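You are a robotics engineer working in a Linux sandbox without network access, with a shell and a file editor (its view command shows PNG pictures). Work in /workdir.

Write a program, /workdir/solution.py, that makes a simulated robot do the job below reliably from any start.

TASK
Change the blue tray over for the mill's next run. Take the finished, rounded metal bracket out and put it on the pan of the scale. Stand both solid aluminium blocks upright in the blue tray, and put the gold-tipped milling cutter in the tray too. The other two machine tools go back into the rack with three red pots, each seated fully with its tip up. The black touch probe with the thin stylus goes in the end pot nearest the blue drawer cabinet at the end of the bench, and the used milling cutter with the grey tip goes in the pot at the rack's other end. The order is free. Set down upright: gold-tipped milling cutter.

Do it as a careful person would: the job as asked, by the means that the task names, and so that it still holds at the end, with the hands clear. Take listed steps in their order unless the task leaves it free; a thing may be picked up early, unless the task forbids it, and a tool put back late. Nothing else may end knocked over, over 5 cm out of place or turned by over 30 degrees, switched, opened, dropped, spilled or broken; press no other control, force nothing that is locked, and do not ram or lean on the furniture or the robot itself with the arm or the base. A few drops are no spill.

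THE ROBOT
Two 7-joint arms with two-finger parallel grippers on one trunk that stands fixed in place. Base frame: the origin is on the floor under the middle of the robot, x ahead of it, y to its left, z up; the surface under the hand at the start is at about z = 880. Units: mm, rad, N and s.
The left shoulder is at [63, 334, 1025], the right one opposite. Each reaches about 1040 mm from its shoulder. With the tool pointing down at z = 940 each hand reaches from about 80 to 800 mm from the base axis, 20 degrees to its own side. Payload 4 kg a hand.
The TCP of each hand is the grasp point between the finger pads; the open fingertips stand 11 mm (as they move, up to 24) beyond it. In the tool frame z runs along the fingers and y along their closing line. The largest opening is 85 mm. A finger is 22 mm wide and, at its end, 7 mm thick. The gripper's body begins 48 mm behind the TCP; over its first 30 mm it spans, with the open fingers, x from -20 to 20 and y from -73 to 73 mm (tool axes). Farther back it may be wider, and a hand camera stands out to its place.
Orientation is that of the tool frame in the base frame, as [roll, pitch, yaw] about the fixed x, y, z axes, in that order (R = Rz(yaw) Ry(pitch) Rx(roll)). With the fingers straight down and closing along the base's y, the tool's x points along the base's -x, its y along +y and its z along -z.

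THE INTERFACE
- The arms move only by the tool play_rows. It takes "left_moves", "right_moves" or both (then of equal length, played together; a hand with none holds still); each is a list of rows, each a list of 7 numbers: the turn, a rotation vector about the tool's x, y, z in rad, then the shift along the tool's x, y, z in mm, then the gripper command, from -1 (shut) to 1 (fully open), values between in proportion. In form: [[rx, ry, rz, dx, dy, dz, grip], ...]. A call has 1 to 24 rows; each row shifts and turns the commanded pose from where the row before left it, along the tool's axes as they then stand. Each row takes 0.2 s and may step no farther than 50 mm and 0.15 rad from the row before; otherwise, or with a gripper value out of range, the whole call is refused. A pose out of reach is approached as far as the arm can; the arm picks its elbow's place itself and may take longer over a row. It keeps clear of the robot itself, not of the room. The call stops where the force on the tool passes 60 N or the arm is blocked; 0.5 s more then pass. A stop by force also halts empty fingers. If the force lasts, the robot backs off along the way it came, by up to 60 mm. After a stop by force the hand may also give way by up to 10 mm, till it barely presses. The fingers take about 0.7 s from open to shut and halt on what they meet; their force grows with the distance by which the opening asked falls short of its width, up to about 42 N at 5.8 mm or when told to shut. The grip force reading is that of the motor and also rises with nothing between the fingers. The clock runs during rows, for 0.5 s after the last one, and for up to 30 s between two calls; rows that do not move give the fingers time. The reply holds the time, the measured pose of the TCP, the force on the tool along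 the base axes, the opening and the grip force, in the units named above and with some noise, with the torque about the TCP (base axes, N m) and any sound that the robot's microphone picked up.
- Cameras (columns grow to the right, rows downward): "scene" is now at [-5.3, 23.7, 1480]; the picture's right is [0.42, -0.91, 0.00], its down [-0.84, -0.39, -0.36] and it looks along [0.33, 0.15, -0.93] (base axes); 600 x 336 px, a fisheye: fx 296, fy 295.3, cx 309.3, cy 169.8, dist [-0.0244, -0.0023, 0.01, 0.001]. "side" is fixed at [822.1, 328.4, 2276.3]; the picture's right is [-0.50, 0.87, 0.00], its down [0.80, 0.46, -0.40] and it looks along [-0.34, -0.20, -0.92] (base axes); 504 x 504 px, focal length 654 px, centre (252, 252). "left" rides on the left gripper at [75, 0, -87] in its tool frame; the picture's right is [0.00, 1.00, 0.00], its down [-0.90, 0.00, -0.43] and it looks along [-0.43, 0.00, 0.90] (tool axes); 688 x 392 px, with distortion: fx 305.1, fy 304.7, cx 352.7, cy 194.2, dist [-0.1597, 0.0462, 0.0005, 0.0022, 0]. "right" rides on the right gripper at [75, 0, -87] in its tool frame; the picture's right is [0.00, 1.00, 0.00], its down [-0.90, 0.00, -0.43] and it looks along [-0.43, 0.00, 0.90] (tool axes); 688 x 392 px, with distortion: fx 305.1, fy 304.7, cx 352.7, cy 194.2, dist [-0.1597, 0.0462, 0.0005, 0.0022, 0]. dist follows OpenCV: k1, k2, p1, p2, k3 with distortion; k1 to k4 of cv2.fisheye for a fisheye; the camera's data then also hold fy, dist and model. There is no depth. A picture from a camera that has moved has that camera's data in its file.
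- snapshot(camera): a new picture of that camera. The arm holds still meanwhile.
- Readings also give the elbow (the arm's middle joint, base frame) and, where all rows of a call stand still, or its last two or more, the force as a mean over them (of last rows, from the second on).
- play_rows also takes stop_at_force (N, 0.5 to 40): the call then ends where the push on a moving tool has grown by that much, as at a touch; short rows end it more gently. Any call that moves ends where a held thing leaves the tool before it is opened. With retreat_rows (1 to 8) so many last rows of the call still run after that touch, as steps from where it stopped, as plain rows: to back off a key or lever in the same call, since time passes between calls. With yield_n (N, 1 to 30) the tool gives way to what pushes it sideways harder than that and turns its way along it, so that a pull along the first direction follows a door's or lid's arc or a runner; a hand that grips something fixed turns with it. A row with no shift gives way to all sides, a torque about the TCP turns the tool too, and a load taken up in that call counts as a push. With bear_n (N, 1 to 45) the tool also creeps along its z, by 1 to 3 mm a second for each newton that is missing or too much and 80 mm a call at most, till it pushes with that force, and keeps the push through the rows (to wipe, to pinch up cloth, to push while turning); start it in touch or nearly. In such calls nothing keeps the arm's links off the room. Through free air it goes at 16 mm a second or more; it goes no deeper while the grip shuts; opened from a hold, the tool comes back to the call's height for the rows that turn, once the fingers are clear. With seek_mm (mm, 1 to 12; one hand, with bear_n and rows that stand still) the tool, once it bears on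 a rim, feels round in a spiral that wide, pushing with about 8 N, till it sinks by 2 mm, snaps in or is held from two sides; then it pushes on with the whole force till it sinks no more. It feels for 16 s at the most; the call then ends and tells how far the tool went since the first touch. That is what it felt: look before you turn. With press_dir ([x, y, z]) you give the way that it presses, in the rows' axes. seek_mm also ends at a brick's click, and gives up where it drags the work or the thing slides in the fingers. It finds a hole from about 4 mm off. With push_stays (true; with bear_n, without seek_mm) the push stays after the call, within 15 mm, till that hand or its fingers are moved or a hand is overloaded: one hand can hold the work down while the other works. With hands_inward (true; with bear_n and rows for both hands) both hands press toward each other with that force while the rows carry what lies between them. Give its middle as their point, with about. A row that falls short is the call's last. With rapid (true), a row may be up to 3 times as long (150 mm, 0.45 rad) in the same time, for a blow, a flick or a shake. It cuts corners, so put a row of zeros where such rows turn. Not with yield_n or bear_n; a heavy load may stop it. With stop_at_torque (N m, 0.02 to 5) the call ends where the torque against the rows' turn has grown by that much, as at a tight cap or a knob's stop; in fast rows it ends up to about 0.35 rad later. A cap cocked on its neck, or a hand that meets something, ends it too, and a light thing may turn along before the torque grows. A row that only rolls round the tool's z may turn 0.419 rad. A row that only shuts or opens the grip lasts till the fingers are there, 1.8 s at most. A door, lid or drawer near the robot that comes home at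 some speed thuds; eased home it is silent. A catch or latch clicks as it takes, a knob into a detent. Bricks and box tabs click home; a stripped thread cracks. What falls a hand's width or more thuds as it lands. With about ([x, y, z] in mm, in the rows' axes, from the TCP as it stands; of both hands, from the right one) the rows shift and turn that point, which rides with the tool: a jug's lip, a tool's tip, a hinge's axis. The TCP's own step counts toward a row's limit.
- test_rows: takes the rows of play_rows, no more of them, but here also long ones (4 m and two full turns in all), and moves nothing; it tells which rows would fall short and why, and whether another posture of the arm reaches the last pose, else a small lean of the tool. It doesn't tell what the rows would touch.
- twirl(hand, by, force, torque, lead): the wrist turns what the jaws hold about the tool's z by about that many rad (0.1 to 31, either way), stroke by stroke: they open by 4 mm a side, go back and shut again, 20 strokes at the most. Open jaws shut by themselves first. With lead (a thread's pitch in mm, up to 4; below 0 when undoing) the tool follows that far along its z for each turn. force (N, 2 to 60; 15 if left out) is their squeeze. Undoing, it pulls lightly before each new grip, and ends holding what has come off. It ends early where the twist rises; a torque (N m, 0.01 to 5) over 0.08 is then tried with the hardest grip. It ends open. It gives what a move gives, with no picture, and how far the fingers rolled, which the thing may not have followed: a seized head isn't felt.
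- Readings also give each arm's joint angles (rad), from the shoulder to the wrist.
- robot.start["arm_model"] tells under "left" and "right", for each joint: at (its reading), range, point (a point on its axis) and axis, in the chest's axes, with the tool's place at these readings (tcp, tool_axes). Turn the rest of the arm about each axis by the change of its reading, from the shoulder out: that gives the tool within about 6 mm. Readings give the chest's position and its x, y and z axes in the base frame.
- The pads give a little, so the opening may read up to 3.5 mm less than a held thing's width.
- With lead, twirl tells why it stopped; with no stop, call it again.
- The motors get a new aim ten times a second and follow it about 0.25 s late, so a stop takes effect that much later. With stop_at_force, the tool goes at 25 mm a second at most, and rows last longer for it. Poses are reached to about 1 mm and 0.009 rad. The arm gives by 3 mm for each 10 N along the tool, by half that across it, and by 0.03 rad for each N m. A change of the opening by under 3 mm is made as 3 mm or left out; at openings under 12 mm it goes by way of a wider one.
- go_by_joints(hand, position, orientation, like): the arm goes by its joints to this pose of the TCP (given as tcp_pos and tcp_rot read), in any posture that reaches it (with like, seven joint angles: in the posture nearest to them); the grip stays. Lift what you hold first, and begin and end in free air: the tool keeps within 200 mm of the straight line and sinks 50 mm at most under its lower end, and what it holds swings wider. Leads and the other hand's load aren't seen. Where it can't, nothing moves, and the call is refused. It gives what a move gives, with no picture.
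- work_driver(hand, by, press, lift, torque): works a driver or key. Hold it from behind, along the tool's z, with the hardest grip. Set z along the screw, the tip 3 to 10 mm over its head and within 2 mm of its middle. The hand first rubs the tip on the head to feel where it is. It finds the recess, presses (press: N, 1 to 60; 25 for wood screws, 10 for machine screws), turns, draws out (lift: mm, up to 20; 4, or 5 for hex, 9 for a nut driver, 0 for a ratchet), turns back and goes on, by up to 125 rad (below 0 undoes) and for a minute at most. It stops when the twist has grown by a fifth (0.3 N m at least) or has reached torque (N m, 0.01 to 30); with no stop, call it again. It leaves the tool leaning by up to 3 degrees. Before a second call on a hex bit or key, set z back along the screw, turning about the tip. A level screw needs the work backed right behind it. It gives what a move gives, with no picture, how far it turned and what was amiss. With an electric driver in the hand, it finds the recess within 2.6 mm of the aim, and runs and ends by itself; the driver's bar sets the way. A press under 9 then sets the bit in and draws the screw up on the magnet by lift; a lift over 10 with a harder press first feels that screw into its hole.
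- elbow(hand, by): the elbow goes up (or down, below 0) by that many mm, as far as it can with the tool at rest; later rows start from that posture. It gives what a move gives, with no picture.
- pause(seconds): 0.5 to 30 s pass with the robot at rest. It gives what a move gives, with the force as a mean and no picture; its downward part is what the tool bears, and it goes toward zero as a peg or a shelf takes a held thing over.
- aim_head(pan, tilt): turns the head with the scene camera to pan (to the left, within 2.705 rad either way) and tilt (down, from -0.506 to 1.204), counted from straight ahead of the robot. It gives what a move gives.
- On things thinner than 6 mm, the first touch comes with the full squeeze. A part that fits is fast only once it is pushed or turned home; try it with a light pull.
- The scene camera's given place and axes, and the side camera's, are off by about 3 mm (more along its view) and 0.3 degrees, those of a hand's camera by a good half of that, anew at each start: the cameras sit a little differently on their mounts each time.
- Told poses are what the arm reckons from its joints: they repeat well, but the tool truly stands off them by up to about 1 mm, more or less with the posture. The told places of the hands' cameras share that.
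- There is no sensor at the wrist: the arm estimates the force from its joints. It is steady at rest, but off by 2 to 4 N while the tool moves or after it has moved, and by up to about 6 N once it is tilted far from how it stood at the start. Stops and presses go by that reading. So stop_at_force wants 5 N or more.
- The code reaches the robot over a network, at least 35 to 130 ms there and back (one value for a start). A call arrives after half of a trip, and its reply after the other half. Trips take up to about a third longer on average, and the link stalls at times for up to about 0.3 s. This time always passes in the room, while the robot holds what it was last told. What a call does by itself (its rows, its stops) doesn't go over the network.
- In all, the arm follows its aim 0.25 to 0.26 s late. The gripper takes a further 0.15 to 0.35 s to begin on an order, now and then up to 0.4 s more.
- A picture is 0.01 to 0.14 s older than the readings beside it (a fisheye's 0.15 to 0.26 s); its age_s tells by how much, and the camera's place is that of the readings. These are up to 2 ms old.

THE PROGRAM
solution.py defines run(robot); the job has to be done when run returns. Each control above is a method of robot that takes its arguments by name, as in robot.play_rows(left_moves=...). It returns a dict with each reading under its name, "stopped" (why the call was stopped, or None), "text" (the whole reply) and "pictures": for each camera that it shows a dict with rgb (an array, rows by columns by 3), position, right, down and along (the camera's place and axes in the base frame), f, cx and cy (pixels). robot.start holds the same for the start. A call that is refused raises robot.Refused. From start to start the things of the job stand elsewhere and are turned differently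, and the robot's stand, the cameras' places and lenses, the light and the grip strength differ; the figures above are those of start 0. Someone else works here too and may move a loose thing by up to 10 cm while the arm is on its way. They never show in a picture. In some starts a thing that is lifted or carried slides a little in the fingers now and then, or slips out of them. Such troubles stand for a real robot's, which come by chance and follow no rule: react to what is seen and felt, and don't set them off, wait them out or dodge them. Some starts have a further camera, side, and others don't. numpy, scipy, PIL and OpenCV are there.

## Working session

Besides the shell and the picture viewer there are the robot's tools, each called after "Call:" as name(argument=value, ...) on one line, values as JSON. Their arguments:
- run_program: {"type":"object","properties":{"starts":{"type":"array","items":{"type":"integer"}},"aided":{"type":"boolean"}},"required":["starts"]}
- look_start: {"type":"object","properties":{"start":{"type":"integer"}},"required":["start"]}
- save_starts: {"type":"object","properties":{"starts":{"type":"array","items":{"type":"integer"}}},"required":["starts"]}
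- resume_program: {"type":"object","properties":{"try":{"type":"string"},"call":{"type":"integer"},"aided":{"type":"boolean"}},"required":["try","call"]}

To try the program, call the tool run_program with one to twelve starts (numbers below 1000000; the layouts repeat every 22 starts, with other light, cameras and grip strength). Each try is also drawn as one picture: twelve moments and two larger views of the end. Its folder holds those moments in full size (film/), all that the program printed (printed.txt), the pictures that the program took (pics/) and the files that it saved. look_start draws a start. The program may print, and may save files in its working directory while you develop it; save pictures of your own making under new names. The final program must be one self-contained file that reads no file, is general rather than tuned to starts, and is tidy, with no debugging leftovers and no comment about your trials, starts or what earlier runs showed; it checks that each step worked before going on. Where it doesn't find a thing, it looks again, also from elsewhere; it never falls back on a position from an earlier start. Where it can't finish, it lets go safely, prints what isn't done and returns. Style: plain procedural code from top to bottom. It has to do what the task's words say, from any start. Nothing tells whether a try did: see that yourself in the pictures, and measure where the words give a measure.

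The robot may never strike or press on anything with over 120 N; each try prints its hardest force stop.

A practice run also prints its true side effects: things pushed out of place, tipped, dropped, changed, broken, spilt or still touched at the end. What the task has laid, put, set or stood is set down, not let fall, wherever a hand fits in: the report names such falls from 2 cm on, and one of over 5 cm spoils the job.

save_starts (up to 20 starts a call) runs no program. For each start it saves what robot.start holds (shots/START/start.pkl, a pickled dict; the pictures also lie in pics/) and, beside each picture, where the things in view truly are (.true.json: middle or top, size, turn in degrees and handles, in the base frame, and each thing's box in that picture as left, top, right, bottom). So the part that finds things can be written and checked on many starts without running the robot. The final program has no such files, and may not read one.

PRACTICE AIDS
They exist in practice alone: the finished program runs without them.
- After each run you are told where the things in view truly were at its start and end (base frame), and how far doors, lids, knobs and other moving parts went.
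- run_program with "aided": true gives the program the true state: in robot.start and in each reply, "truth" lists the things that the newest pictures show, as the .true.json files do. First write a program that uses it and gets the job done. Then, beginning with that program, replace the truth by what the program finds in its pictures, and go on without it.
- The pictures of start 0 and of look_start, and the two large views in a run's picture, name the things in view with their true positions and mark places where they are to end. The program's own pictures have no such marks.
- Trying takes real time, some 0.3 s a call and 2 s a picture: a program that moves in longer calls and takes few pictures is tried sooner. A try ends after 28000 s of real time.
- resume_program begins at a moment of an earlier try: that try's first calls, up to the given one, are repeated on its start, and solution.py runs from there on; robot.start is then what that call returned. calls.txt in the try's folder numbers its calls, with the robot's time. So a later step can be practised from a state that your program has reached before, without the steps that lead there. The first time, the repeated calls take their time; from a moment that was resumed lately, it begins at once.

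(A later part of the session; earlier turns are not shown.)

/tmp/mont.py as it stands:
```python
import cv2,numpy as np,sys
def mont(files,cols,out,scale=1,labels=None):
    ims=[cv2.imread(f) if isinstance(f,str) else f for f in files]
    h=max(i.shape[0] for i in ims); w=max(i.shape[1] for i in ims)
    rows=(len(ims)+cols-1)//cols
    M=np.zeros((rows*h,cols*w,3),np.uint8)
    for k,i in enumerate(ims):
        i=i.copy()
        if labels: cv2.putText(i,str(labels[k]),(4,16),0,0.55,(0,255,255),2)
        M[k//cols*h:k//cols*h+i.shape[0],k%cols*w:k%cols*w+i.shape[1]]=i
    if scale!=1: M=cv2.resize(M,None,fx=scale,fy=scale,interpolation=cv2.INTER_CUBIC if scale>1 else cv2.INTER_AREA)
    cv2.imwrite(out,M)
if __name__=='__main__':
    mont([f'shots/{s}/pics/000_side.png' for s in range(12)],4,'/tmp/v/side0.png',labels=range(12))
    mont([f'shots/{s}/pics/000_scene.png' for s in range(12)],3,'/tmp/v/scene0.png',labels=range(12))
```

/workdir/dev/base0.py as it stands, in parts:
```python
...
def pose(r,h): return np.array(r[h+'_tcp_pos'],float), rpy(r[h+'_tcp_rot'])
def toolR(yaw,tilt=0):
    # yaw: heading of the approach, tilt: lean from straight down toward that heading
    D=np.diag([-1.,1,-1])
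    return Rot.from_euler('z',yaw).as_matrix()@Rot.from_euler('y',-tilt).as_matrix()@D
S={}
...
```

View /tmp/v/a.png

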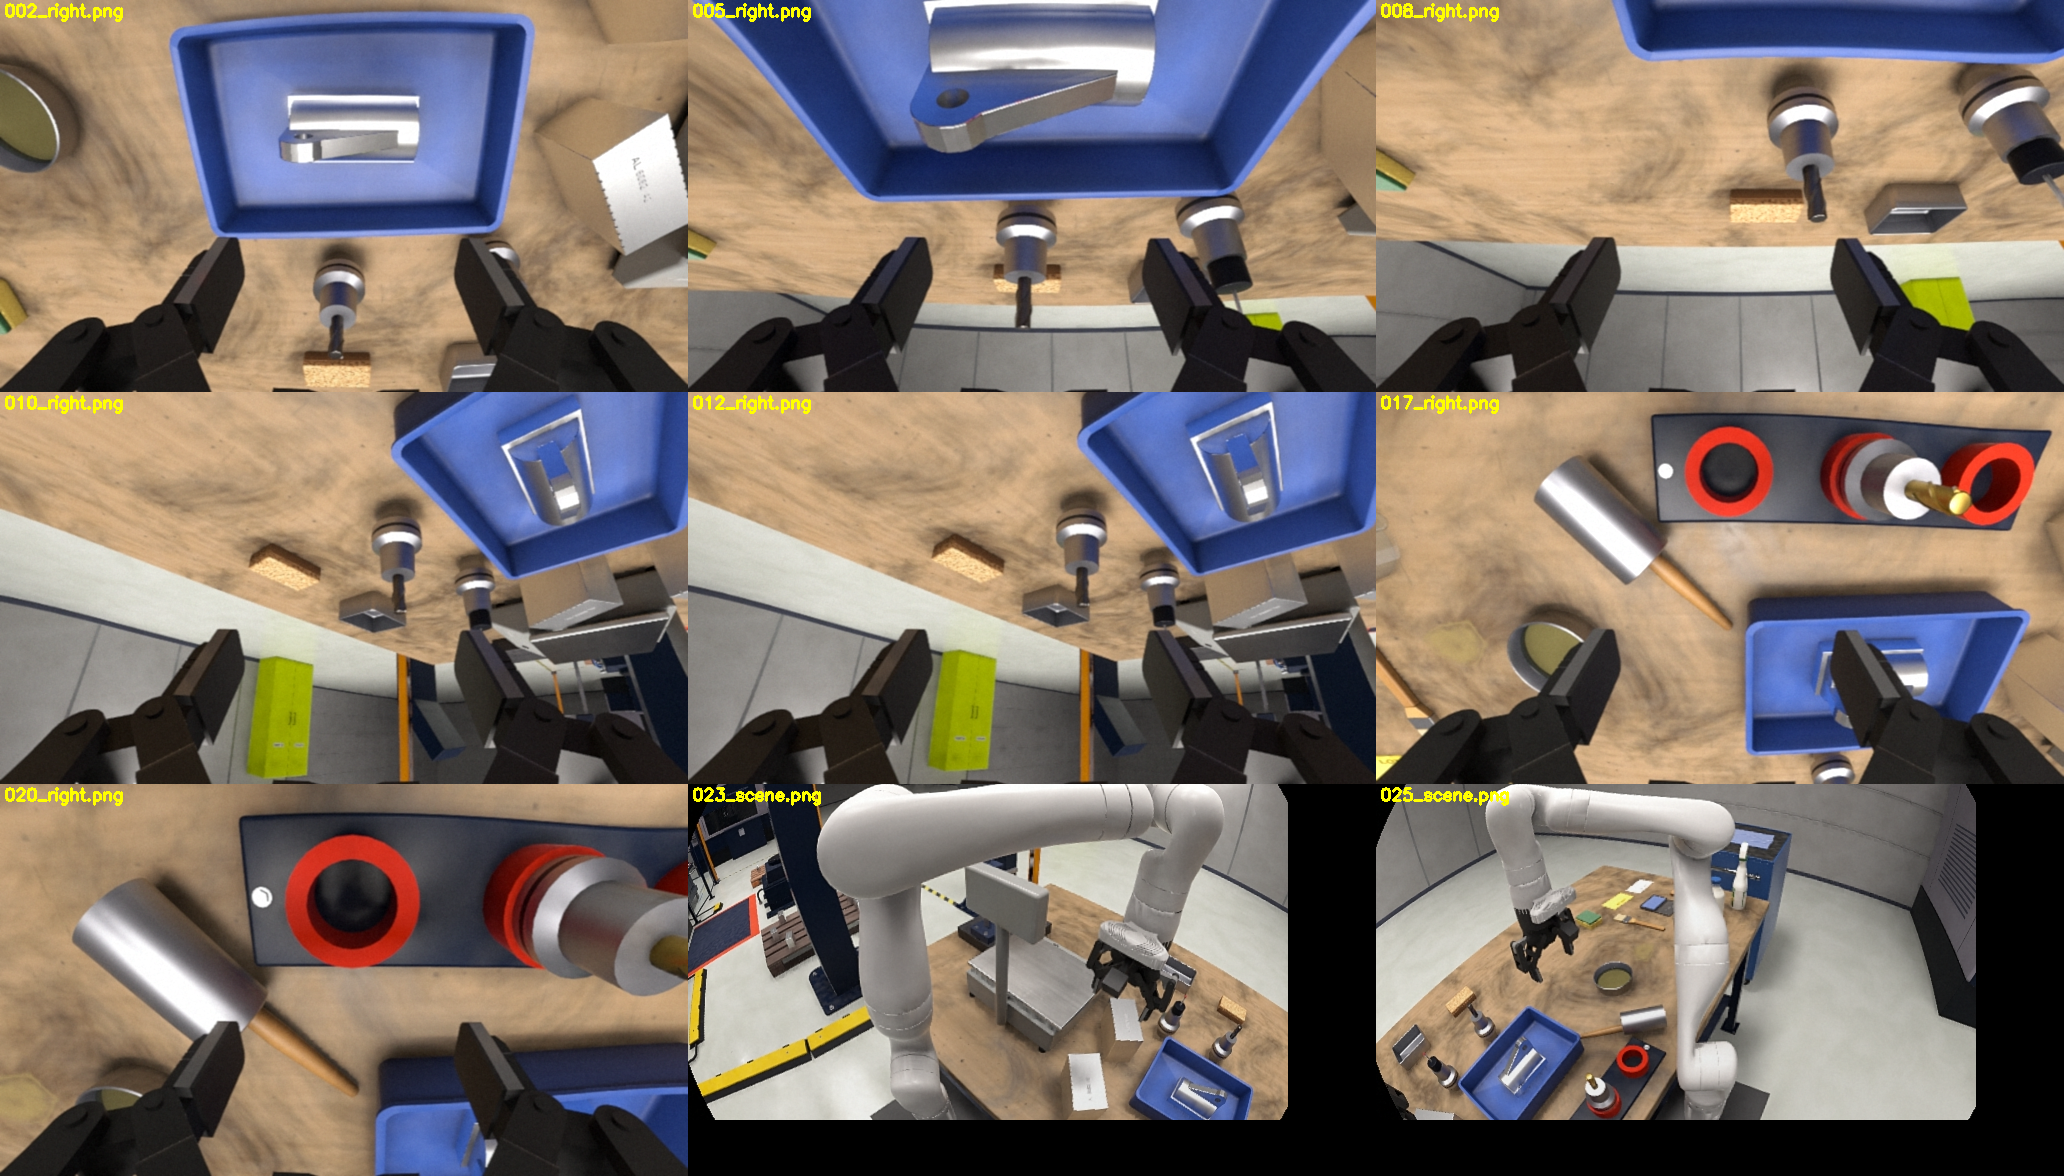

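```bash
cd /workdir/dev; cat > cam.py <<'E'
import numpy as np, cv2, json, glob, pickle, sys
sys.path.insert(0,'/tmp')
from mont import mont
def load(f):
    c=json.load(open(f[:-4]+'.json')); c['rgb']=cv2.imread(f)[:,:,::-1].copy()
    for k in('position','right','down','along'): c[k]=np.array(c[k],float)
    return c
def proj(c,P):
    Q=(np.asarray(P,float)-c['position'])@np.array([c['right'],c['down'],c['along']]).T
    z=np.maximum(Q[...,2],1e-3); x=Q[...,0]/z; y=Q[...,1]/z
    r2=x*x+y*y; d=c.get('dist')
    if c.get('model')=='fisheye':
        r=np.sqrt(r2)+1e-9; t=np.arctan(r); t2=t*t
        s=t*(1+t2*(d[0]+t2*(d[1]+t2*(d[2]+t2*d[3]))))/r; x=x*s;y=y*s
    elif d is not None:
        s=1+r2*(d[0]+r2*(d[1]+r2*d[4]))
        x,y=x*s+2*d[2]*x*y+d[3]*(r2+2*x*x), y*s+d[2]*(r2+2*y*y)+2*d[3]*x*y
    return np.stack([c['f']*x+c['cx'],c.get('fy',c['f'])*y+c['cy']],-1)
def plane(c,o,u,v,ur,vr,res,grid=10,lab=50):
    U,V=np.meshgrid(np.arange(ur[0],ur[1],res),np.arange(vr[1],vr[0],-res))
    P=np.array(o,float)+U[...,None]*np.array(u,float)+V[...,None]*np.array(v,float)
    q=proj(c,P).astype(np.float32)
    im=cv2.remap(c['rgb'][:,:,::-1].copy(),q[...,0],q[...,1],cv2.INTER_CUBIC)
    if grid:
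        for a in range(int(np.ceil(ur[0]/grid))*grid,int(ur[1]),grid):
            for b in range(int(np.ceil(vr[0]/grid))*grid,int(vr[1]),grid):
                p=(int(round((a-ur[0])/res)),int(round((vr[1]-b)/res)))
                cv2.circle(im,p,2 if a%lab==0 and b%lab==0 else 0,(0,255,0),-1)
        for a in range(int(np.ceil(ur[0]/lab))*lab,int(ur[1]),lab): cv2.putText(im,str(a),(int((a-ur[0])/res)-8,im.shape[0]-3),0,.4,(0,255,255))
        for b in range(int(np.ceil(vr[0]/lab))*lab,int(vr[1]),lab): cv2.putText(im,str(b),(0,int((vr[1]-b)/res)+4),0,.4,(0,255,255))
    return im
def truth(s):
    th={}
    for f in glob.glob(f'/workdir/shots/{s}/pics/*.true.json'):
        for t in json.load(open(f))['things']:
            th[(t['name'],tuple(t.get('centre',t.get('top'))))]=t
    return list(th.values())
E
cat > /tmp/g1.py <<'E'
import sys; sys.path.insert(0,'/workdir/dev')
from cam import *
d='/workdir/runs/004_start0/pics/'
ims=[]
def side(f,p):
    c=load(d+f); v=np.array([*p,0])-c['position']; v[2]=0; v/=np.linalg.norm(v)
    return plane(c,[*p,880],[v[1],-v[0],0],[0,0,1],(-55,55),(-30,185),0.3,lab=20)
ims=[side('005_right.png',(656,-162)),side('008_right.png',(656,-162)),side('010_right.png',(656,-162)),side('005_right.png',(625,21)),side('010_right.png',(625,21))]
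mont(ims,5,'/tmp/v/a.png')
E
python3 /tmp/g1.py
```

```text
(no output)
```

View /tmp/v/a.png

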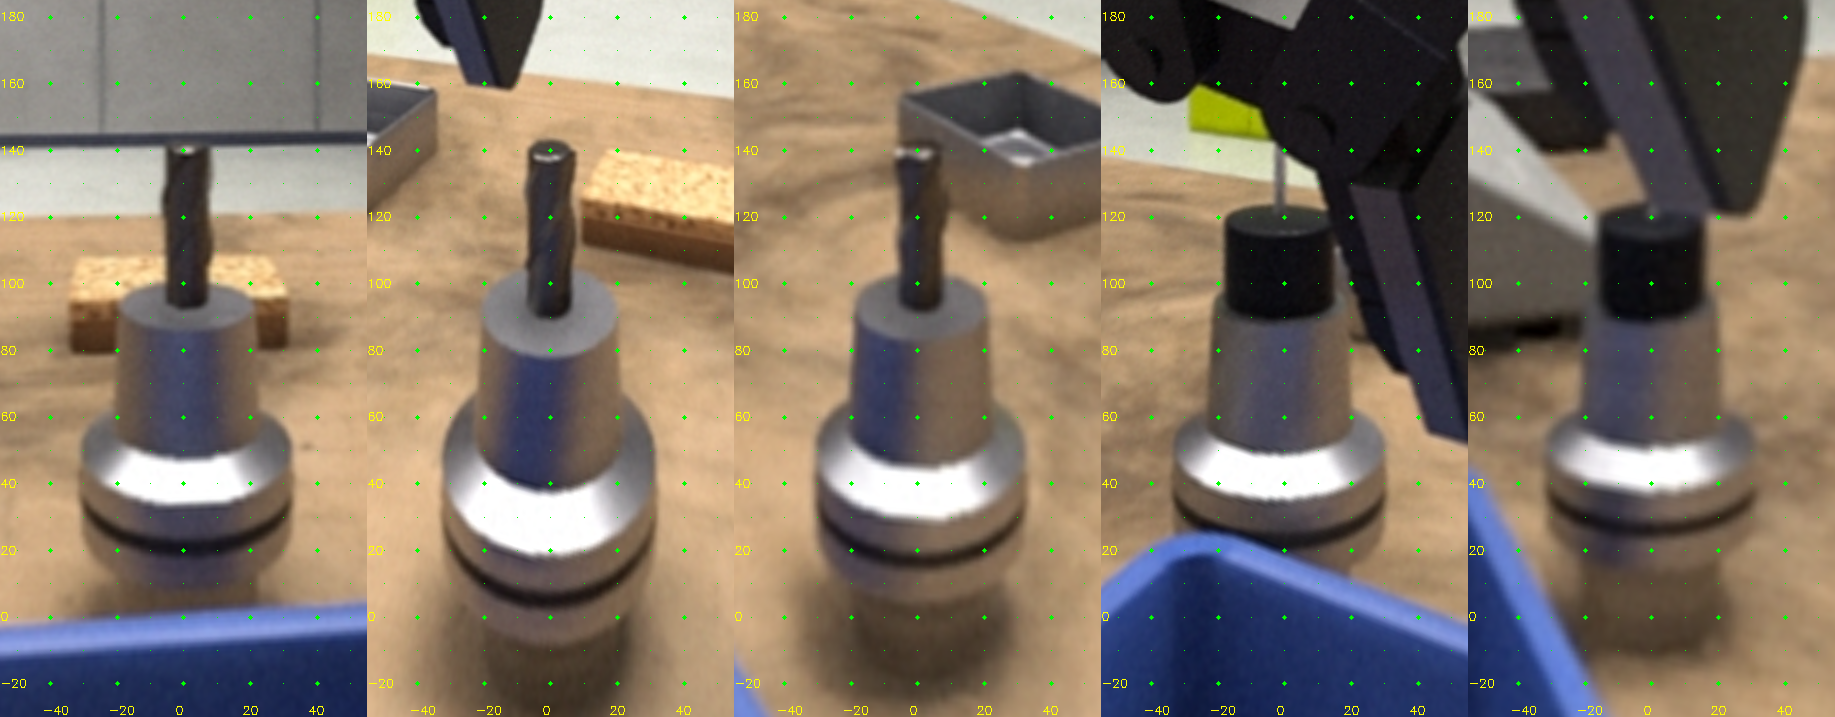

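```bash
cd /workdir/dev; cat > /tmp/g2.py <<'E'
import sys; sys.path.insert(0,'/workdir/dev')
from cam import *
d='/workdir/runs/004_start0/pics/'
c=load(d+'020_right.png'); c2=load(d+'017_right.png')
ims=[plane(c,[240,-320,z],[0,1,0],[-1,0,0],(-55,55),(-55,55),0.3,lab=20) for z in (920,)]
ims+=[plane(c2,[240,-320,z],[0,1,0],[-1,0,0],(-55,55),(-55,55),0.3,lab=20) for z in (920,)]
ims+=[plane(c2,[240,-80,z],[0,1,0],[-1,0,0],(-55,55),(-55,55),0.3,lab=20) for z in (920,)]
a=np.hstack(ims)
c=load(d+'005_right.png'); c2=load(d+'002_right.png'); c3=load(d+'010_right.png')
ims=[plane(c,[462,-146,884],[0,1,0],[0,0,1],(-80,80),(-15,110),0.3,lab=20),plane(c2,[470,-146,894],[0,1,0],[-1,0,0],(-80,80),(-75,50),0.3,lab=20)]
b=np.hstack(ims)
mont([a,b],1,'/tmp/v/a.png')
E
python3 /tmp/g2.py
```

```text
(no output)
```

View /tmp/v/a.png

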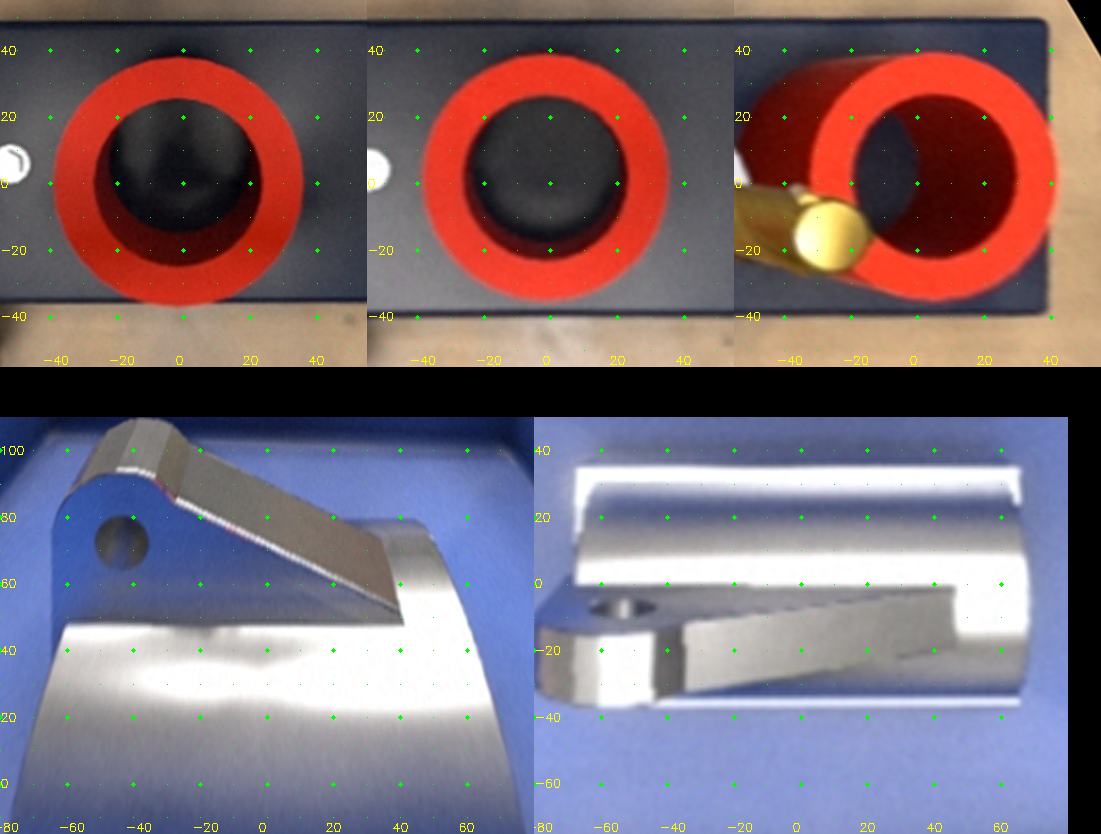

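```bash
cd /workdir/dev; cat > kin.py <<'E'
import numpy as np, pickle
from scipy.spatial.transform import Rotation as Rot
def rot(a,t):
    K=np.array([[0,-a[2],a[1]],[a[2],0,-a[0]],[-a[1],a[0],0]]); return np.eye(3)+np.sin(t)*K+(1-np.cos(t))*K@K
def fk(m,q,chest=np.array([0,0,1024.9])):
    R=np.eye(3); t=chest.copy(); P=[];A=[]
    for i in range(7):
        a=np.array(m['axis'][i]); a=a/np.linalg.norm(a); p=np.array(m['point'][i])
        P.append(R@p+t); A.append(R@a)
        Ri=rot(a,q[i]-m['at'][i]); t=t+R@(p-Ri@p); R=R@Ri
    return R@np.array(m['tcp'])+t, R@np.array(m['tool_axes']).T, np.array(P), np.array(A)
def track(m,q,p,R,n=40,W=np.ones(7),sc=1000.,bias=None):
    q=np.array(q,float); p0,R0,_,_=fk(m,q); rv=Rot.from_matrix(R0.T@R).as_rotvec()
    for i in range(1,n+1):
        pt=p0+(p-p0)*i/n; Rt=R0@Rot.from_rotvec(rv*i/n).as_matrix()
        for k in range(2):
            pc,Rc,P,A=fk(m,q)
            J=np.vstack([np.cross(A,pc-P).T/sc,A.T])
            e=np.r_[(pt-pc)/sc,Rot.from_matrix(Rt@Rc.T).as_rotvec()]
            q=q+W*(np.linalg.pinv(J*W)@e)
    return q
E
cat > /tmp/k1.py <<'E'
import sys,re; sys.path.insert(0,'/workdir/dev')
from kin import *
from base0 import toolR
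st=pickle.load(open('/workdir/shots/0/start.pkl','rb')); m=st['arm_model']['right']
Q=[st['right_joint angles']]+[eval(re.search(r' q (\[.*?\])',l).group(1)) for l in open('/workdir/runs/004_start0/printed.txt') if l.startswith('go')]
np.set_printoptions(precision=3,suppress=True)
for a,b in zip(Q,Q[1:]):
    p,R,P,A=fk(m,b); q=track(m,a,p,R); print(p.round(1),np.array(b),q-b, (fk(m,q)[2][3]-P[3]).round(0))
for h in('left','right'):
    p,R,P,A=fk(st['arm_model'][h],np.zeros(7)); print(h,p,R,P,A,sep='\n')
E
python3 /tmp/k1.py
```

```text
[ 469.9 -146.5 1120.9] [ 2.8   -0.623  1.705  1.253  0.628  1.749  2.211] [ 0.001  0.006  0.011 -0.    -0.007 -0.004  0.007] [-2.  1.  1.]
[ 479.7 -145.1 1038.9] [ 2.555 -0.377  1.646  1.925  0.913  1.021  1.857] [-0.001 -0.012 -0.013  0.     0.013  0.012 -0.012] [ 4. -3. -2.]
[ 560.  -230.3 1090.3] [ 2.241 -0.459  1.518  1.817  0.976  0.998  2.122] [ 0.001 -0.005 -0.004 -0.     0.005  0.005 -0.004] [ 1. -1. -1.]
[ 557.  -353.1 1122.6] [ 2.344 -1.438  0.476  1.588  1.417  1.969  3.061] [-0.406  0.356  0.588  0.012 -0.517 -0.646  0.284] [-155.  -47.  144.]
[ 559.  -346.7 1125.2] [ 2.417 -1.466  0.389  1.593  1.485  2.049  3.061] [-0.064  0.027  0.083  0.002 -0.062 -0.092  0.012] [-19. -19.  12.]
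[ 558.6 -345.5 1124.4] [ 2.419 -1.468  0.389  1.592  1.482  2.049  3.061] [ 0. -0. -0. -0.  0.  0. -0.] [ 0.  0. -0.]
[ 502.4 -303.5 1114.9] [ 2.44  -0.796  1.424  1.272  0.817  1.888  2.375] [ 0.225 -0.36  -0.584 -0.008  0.441  0.464 -0.329] [ 111.   14. -125.]
[ 290.2 -321.3 1098.6] [ 1.78  -0.682  0.834  1.887  0.497  1.724  2.162] [ 0.064 -0.043 -0.014 -0.     0.025  0.038 -0.07 ] [ 20.  -9. -12.]
[ 279.1 -320.5 1000.6] [ 1.812 -0.721  0.969  2.176  0.578  1.459  2.082] [ 0.004 -0.004 -0.001 -0.     0.002  0.003 -0.006] [ 1. -1. -1.]
[ 399.9 -320.3 1149.7] [ 2.091 -0.632  1.197  1.491  0.609  1.85   2.363] [-0.002  0.003  0.003  0.    -0.003 -0.003  0.004] [-1.  1.  1.]
left
[  60.007  328.579 2069.546]
[[-1.  0.  0.]
 [-0. -1. -0.]
 [ 0. -0.  1.]]
[[  60.     330.     896.5  ]
 [  59.992  335.408 1024.9  ]
 [  59.981  341.734 1235.278]
 [  59.978  335.384 1445.65 ]
 [  60.     328.944 1654.106]
 [  59.945  328.825 1760.046]
 [  59.992  328.597 1927.546]]
[[ 0.  0. -1.]
 [-0.  1.  0.]
 [ 0. -0.  1.]
 [-0.  1.  0.]
 [ 0. -0.  1.]
 [-0.  1.  0.]
 [ 0. -0.  1.]]
right
[  60.088 -328.694 2069.537]
[[-1. -0.  0.]
 [ 0. -1. -0.]
 [ 0. -0.  1.]]
[[  60.    -330.     896.5  ]
 [  60.021 -335.353 1024.9  ]
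 [  60.031 -341.762 1235.292]
 [  60.007 -335.448 1445.694]
 [  60.072 -329.031 1654.18 ]
 [  60.093 -328.906 1760.036]
 [  60.109 -328.682 1927.436]]
[[ 0.  0.  1.]
 [ 0.  1.  0.]
 [-0.  0. -1.]
 [ 0.  1.  0.]
 [-0.  0. -1.]
 [ 0.  1. -0.]
 [-0.  0. -1.]]
```

```bash
cd /workdir/dev; cat > /tmp/g3.py <<'E'
import sys; sys.path.insert(0,'/workdir/dev')
from cam import *
def box(c,im,lo,hi,col,k):
    import itertools
    C=np.array(list(itertools.product(*zip(lo,hi))),float)
    for i in range(8):
        for j in range(i):
            if (C[i]!=C[j]).sum()==1:
                q=proj(c,np.linspace(C[i],C[j],12)); cv2.polylines(im,[((q+.5)*k-.5).round().astype(np.int32)],False,col,1)
ims=[]
for s,cam in [(1,'side'),(10,'side'),(8,'side'),(6,'scene'),(9,'side'),(13,'side')]:
    c=load(f'/workdir/shots/{s}/pics/000_{cam}.png'); t=[t for t in truth(s) if t['name']=='parts scale pan'][0]; o=np.array([*t['top'][:2],0])
    k=2; im=cv2.resize(c['rgb'][:,:,::-1],None,fx=k,fy=k,interpolation=cv2.INTER_CUBIC)
    box(c,im,o+[-115,-153,984],o+[115,153,985],(0,255,0),k)
    box(c,im,o+[-160,-100,1200],o+[-120,100,1300],(0,0,255),k)
    box(c,im,o+[-155,-18,880],o+[-130,18,1200],(255,0,255),k)
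    box(c,im,o+[-140,-160,880],o+[200,160,960],(255,255,0),k)
    q=proj(c,o+[-20,0,1090])*k; x0=int(np.clip(q[0]-290,0,im.shape[1]-580)); y0=int(np.clip(q[1]-280,0,im.shape[0]-560))
    ims.append(im[y0:y0+560,x0:x0+580])
mont(ims,3,'/tmp/v/a.png')
E
python3 /tmp/g3.py
```

```text
(no output)
```

View /tmp/v/a.png

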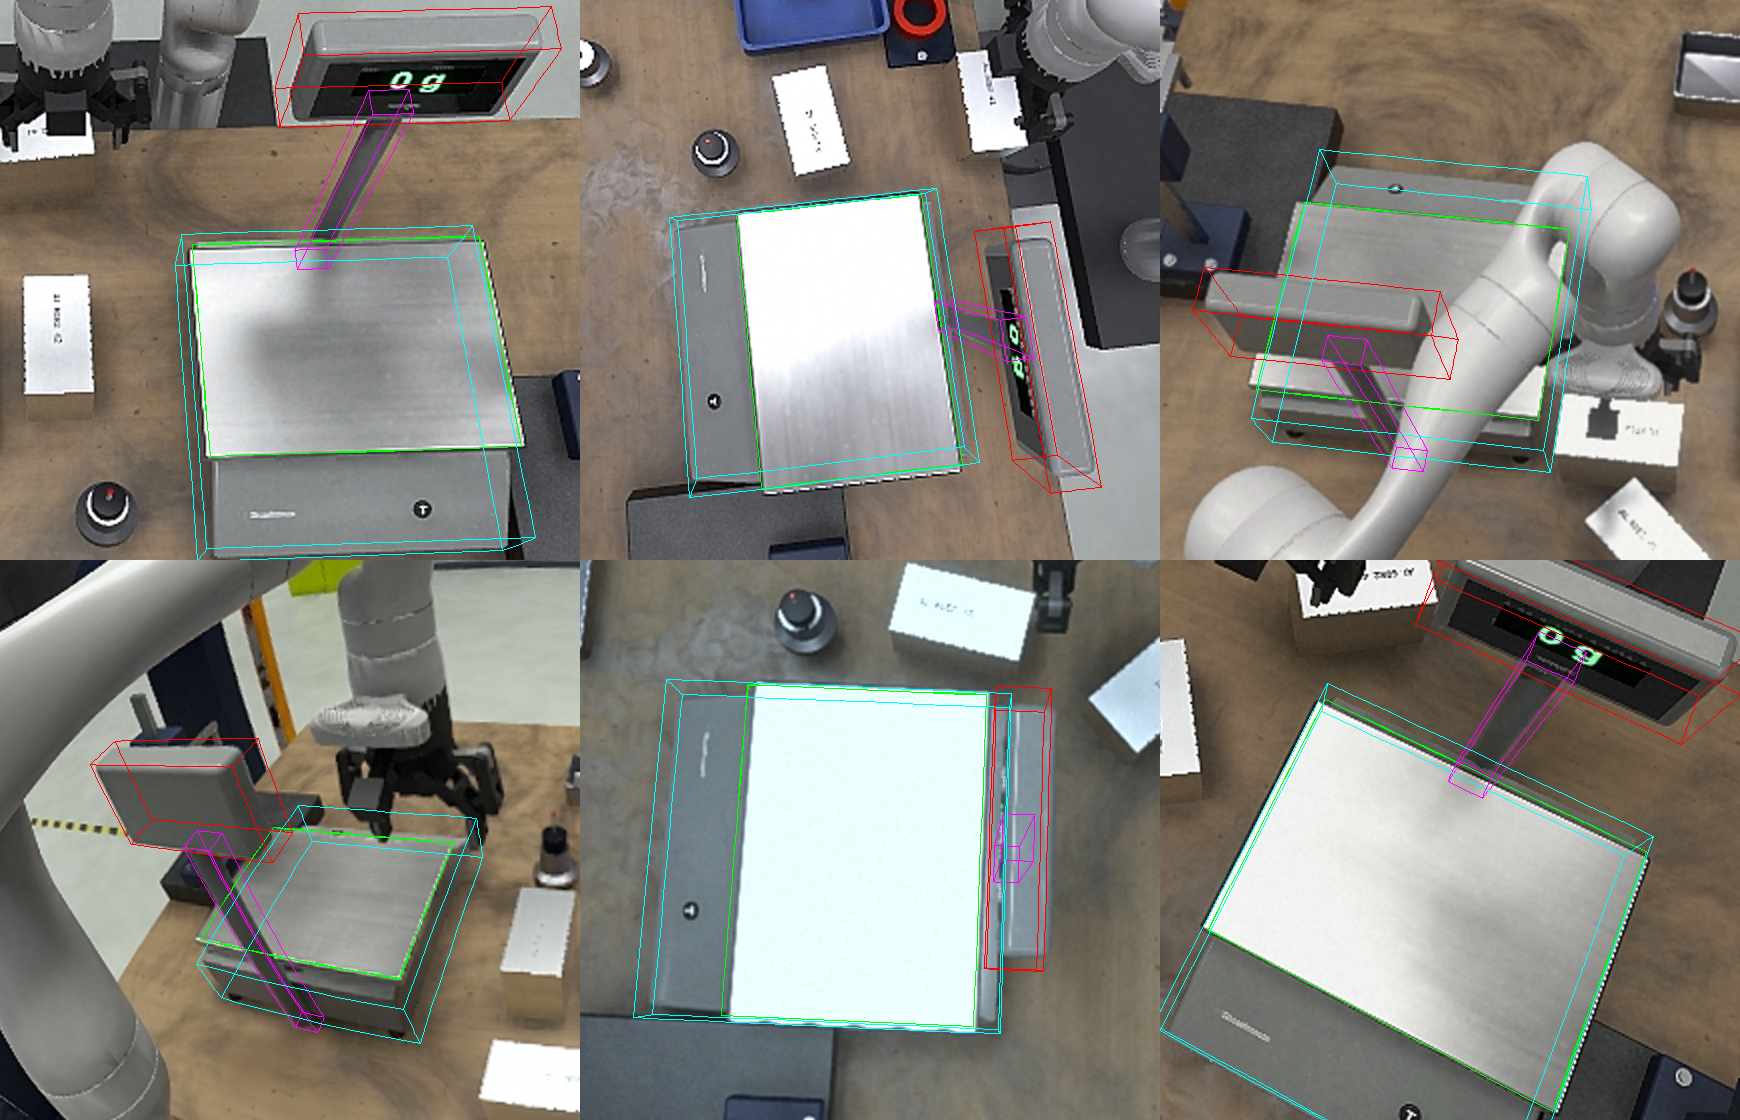

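```bash
cd /workdir/dev; cat > ex2.py <<'E'
def gj(robot,h,p,R,like=None):
    kw={} if like is None else dict(like=list(like))
    t=S['r']['time']
    try:
        S['r']=robot.go_by_joints(hand=h,position=list(map(float,p)),orientation=list(map(float,Rot.from_matrix(R).as_euler('xyz'))),**kw)
    except robot.Refused as e:
        print('refused',e); return
    p1,R1=pose(S['r'],h)
    print('gj',h,p,'dt',round(S['r']['time']-t,2),'err',(p1-p).round(1),np.degrees(Rot.from_matrix(R1@R.T).as_rotvec()).round(2),S['r']['stopped'],'q',S['r'][h+'_joint angles'])
def run(robot):
    S['r']=robot.start
    gj(robot,'left',[300,60,1250],toolR(0),like=[0.8,0,0,1.4,0,1.7,2.3])
    gj(robot,'right',[300,-400,1300],toolR(0),like=[0,0,0,1.4,0,1.7,3.0])
    robot.aim_head(pan=0.1,tilt=0.45); robot.snapshot(camera='scene')
    gj(robot,'left',[300,60,1250],toolR(-1.57),like=[0.8,0,0,1.4,0,1.7,0.8]); robot.snapshot(camera='scene')
    gj(robot,'left',[300,60,1250],toolR(-3.14),like=[0.8,0,0,1.4,0,1.7,-0.8]); robot.snapshot(camera='scene')
    r=robot.play_rows(left_moves=[[0,0,0,0,0,0,0]]); print(r['left_gripper_width'],r['time']); robot.snapshot(camera='scene'); robot.snapshot(camera='left')
    r=robot.play_rows(left_moves=[[0,0,0,0,0,0,-1]]); print(r['left_gripper_width'],r['time']); robot.snapshot(camera='scene'); robot.snapshot(camera='left')
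    r=robot.play_rows(left_moves=[[0,0,0,0,0,0,0.5]]); print(r['left_gripper_width'],r['time'])
    r=robot.play_rows(left_moves=[[0,0,0,0,0,0,1]]); print(r['left_gripper_width'],r['time'])
    S['r']=r
    gj(robot,'left',[300,60,1250],toolR(-3.14),like=[1.5,0.5,-1,1.4,0.5,1.7,-0.8])
    gj(robot,'left',[300,60,1250],toolR(0),like=[0.8,0,0,1.4,0,1.7,2.3])
    gj(robot,'left',[200,450,1330],toolR(0.3),like=[-0.8,0,0,1.4,0,1.7,-2.3])
    robot.aim_head(pan=0.1,tilt=0.95); robot.snapshot(camera='scene'); robot.snapshot(camera='left')
E
cat base0.py ex2.py > ../solution.py
```

```text
(no output)
```

Call:
run_program(starts=[3])

```text
start 3: the program ran to its end; ended at 42 s after 22 calls; force stops 0; side effects: none; picture: runs/005_start3/film.png
truly, at the start (base frame, mm): milled bracket middle [470.0, 2.0, 932.0], turned 90.0 degrees; parts scale pan top [480.0, 532.0, 985.0], turned 90.0 degrees; aluminium block middle [289.0, 268.0, 930.0], turned -32.0 degrees; parts tray top [470.0, 2.0, 884.0], turned 92.0 degrees; aluminium block middle [446.0, 236.0, 930.0], turned 94.0 degrees; used milling cutter middle [694.0, 55.0, 951.0], turned -5.0 degrees; right tool rack pot top [240.0, 20.0, 892.0], turned 90.0 degrees; touch probe middle [550.0, 254.0, 958.0], turned -143.0 degrees; left tool rack pot top [240.0, -220.0, 892.0], turned 90.0 degrees; gold-tipped milling cutter middle [240.0, -100.0, 964.0], turned 90.0 degrees; parts tray middle [470.0, 2.0, 910.0], turned 92.0 degrees; oil brush middle [280.0, -450.0, 979.0], turned 90.0 degrees
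truly, at the end (base frame, mm): milled bracket middle [470.0, 2.0, 932.0], turned 90.0 degrees; parts scale pan top [480.0, 532.0, 985.0], turned 90.0 degrees; aluminium block middle [289.0, 268.0, 930.0], turned -32.0 degrees; parts tray top [470.0, 2.0, 884.0], turned 92.0 degrees; aluminium block middle [446.0, 236.0, 930.0], turned 94.0 degrees; used milling cutter middle [694.0, 55.0, 951.0], turned -5.0 degrees; right tool rack pot top [240.0, 20.0, 892.0], turned 90.0 degrees; touch probe middle [550.0, 254.0, 958.0], turned -143.0 degrees; left tool rack pot top [240.0, -220.0, 892.0], turned 90.0 degrees; gold-tipped milling cutter middle [240.0, -100.0, 964.0], turned 90.0 degrees; parts tray middle [470.0, 2.0, 910.0], turned 92.0 degrees; oil brush middle [280.0, -450.0, 979.0], turned 90.0 degrees
gj left [300, 60, 1250] dt 2.2 err [ 0.  -0.7  0.1] [-0.02 -0.11  0.09] None q [0.99, 0.166, 0.201, 1.016, -0.035, 1.962, 2.334]
refused it found no way there; nothing moved
gj left [300, 60, 1250] dt 14.7 err [-0.3 -0.5 -0.3] [ 0.11 -0.09 -0.26] None q [1.733, 0.328, 1.456, 1.042, -0.363, 2.032, -2.019]
gj left [300, 60, 1250] dt 4.5 err [ 0.2 -0.2  0.2] [-0.21 -0.    0.02] None q [1.108, 0.166, 0.365, 1.021, -0.066, 1.962, -0.777]
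42.8 22.9
0.0 24.5
64.4 26.1
85.3 27.5
gj left [300, 60, 1250] dt 2.3 err [ 0.2 -0.5  0.2] [0.32 0.12 0.08] None q [0.707, 0.182, -0.188, 0.998, 0.038, 1.969, -0.881]
gj left [300, 60, 1250] dt 10.0 err [-0.1 -0.1 -0.3] [-0.21  0.17 -0.09] None q [0.986, 0.164, 0.201, 1.018, -0.04, 1.962, 2.34]
refused it found no way there; nothing moved
```

```bash
cd /workdir/dev; ls ../runs/005_start3/pics/*.png; cat > /tmp/g4.py <<'E'
import sys; sys.path.insert(0,'/workdir/dev')
from cam import *
f=sorted(glob.glob('/workdir/runs/005_start3/pics/*_scene.png'))[1:]
ims=[plane(load(f[i]),[300,60,1250],[0,-1,0],[0,0,1],(-125,125),(-40,270),0.55,lab=50) for i in (0,1,2,3)]
mont(ims,4,'/tmp/v/a.png')
E
python3 /tmp/g4.py
```

```text
../runs/005_start3/pics/000_left.png
../runs/005_start3/pics/000_right.png
../runs/005_start3/pics/000_scene.png
../runs/005_start3/pics/000_side.png
../runs/005_start3/pics/004_scene.png
../runs/005_start3/pics/007_scene.png
../runs/005_start3/pics/009_scene.png
../runs/005_start3/pics/011_scene.png
../runs/005_start3/pics/012_left.png
../runs/005_start3/pics/014_scene.png
../runs/005_start3/pics/015_left.png
../runs/005_start3/pics/024_scene.png
../runs/005_start3/pics/025_left.png
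```

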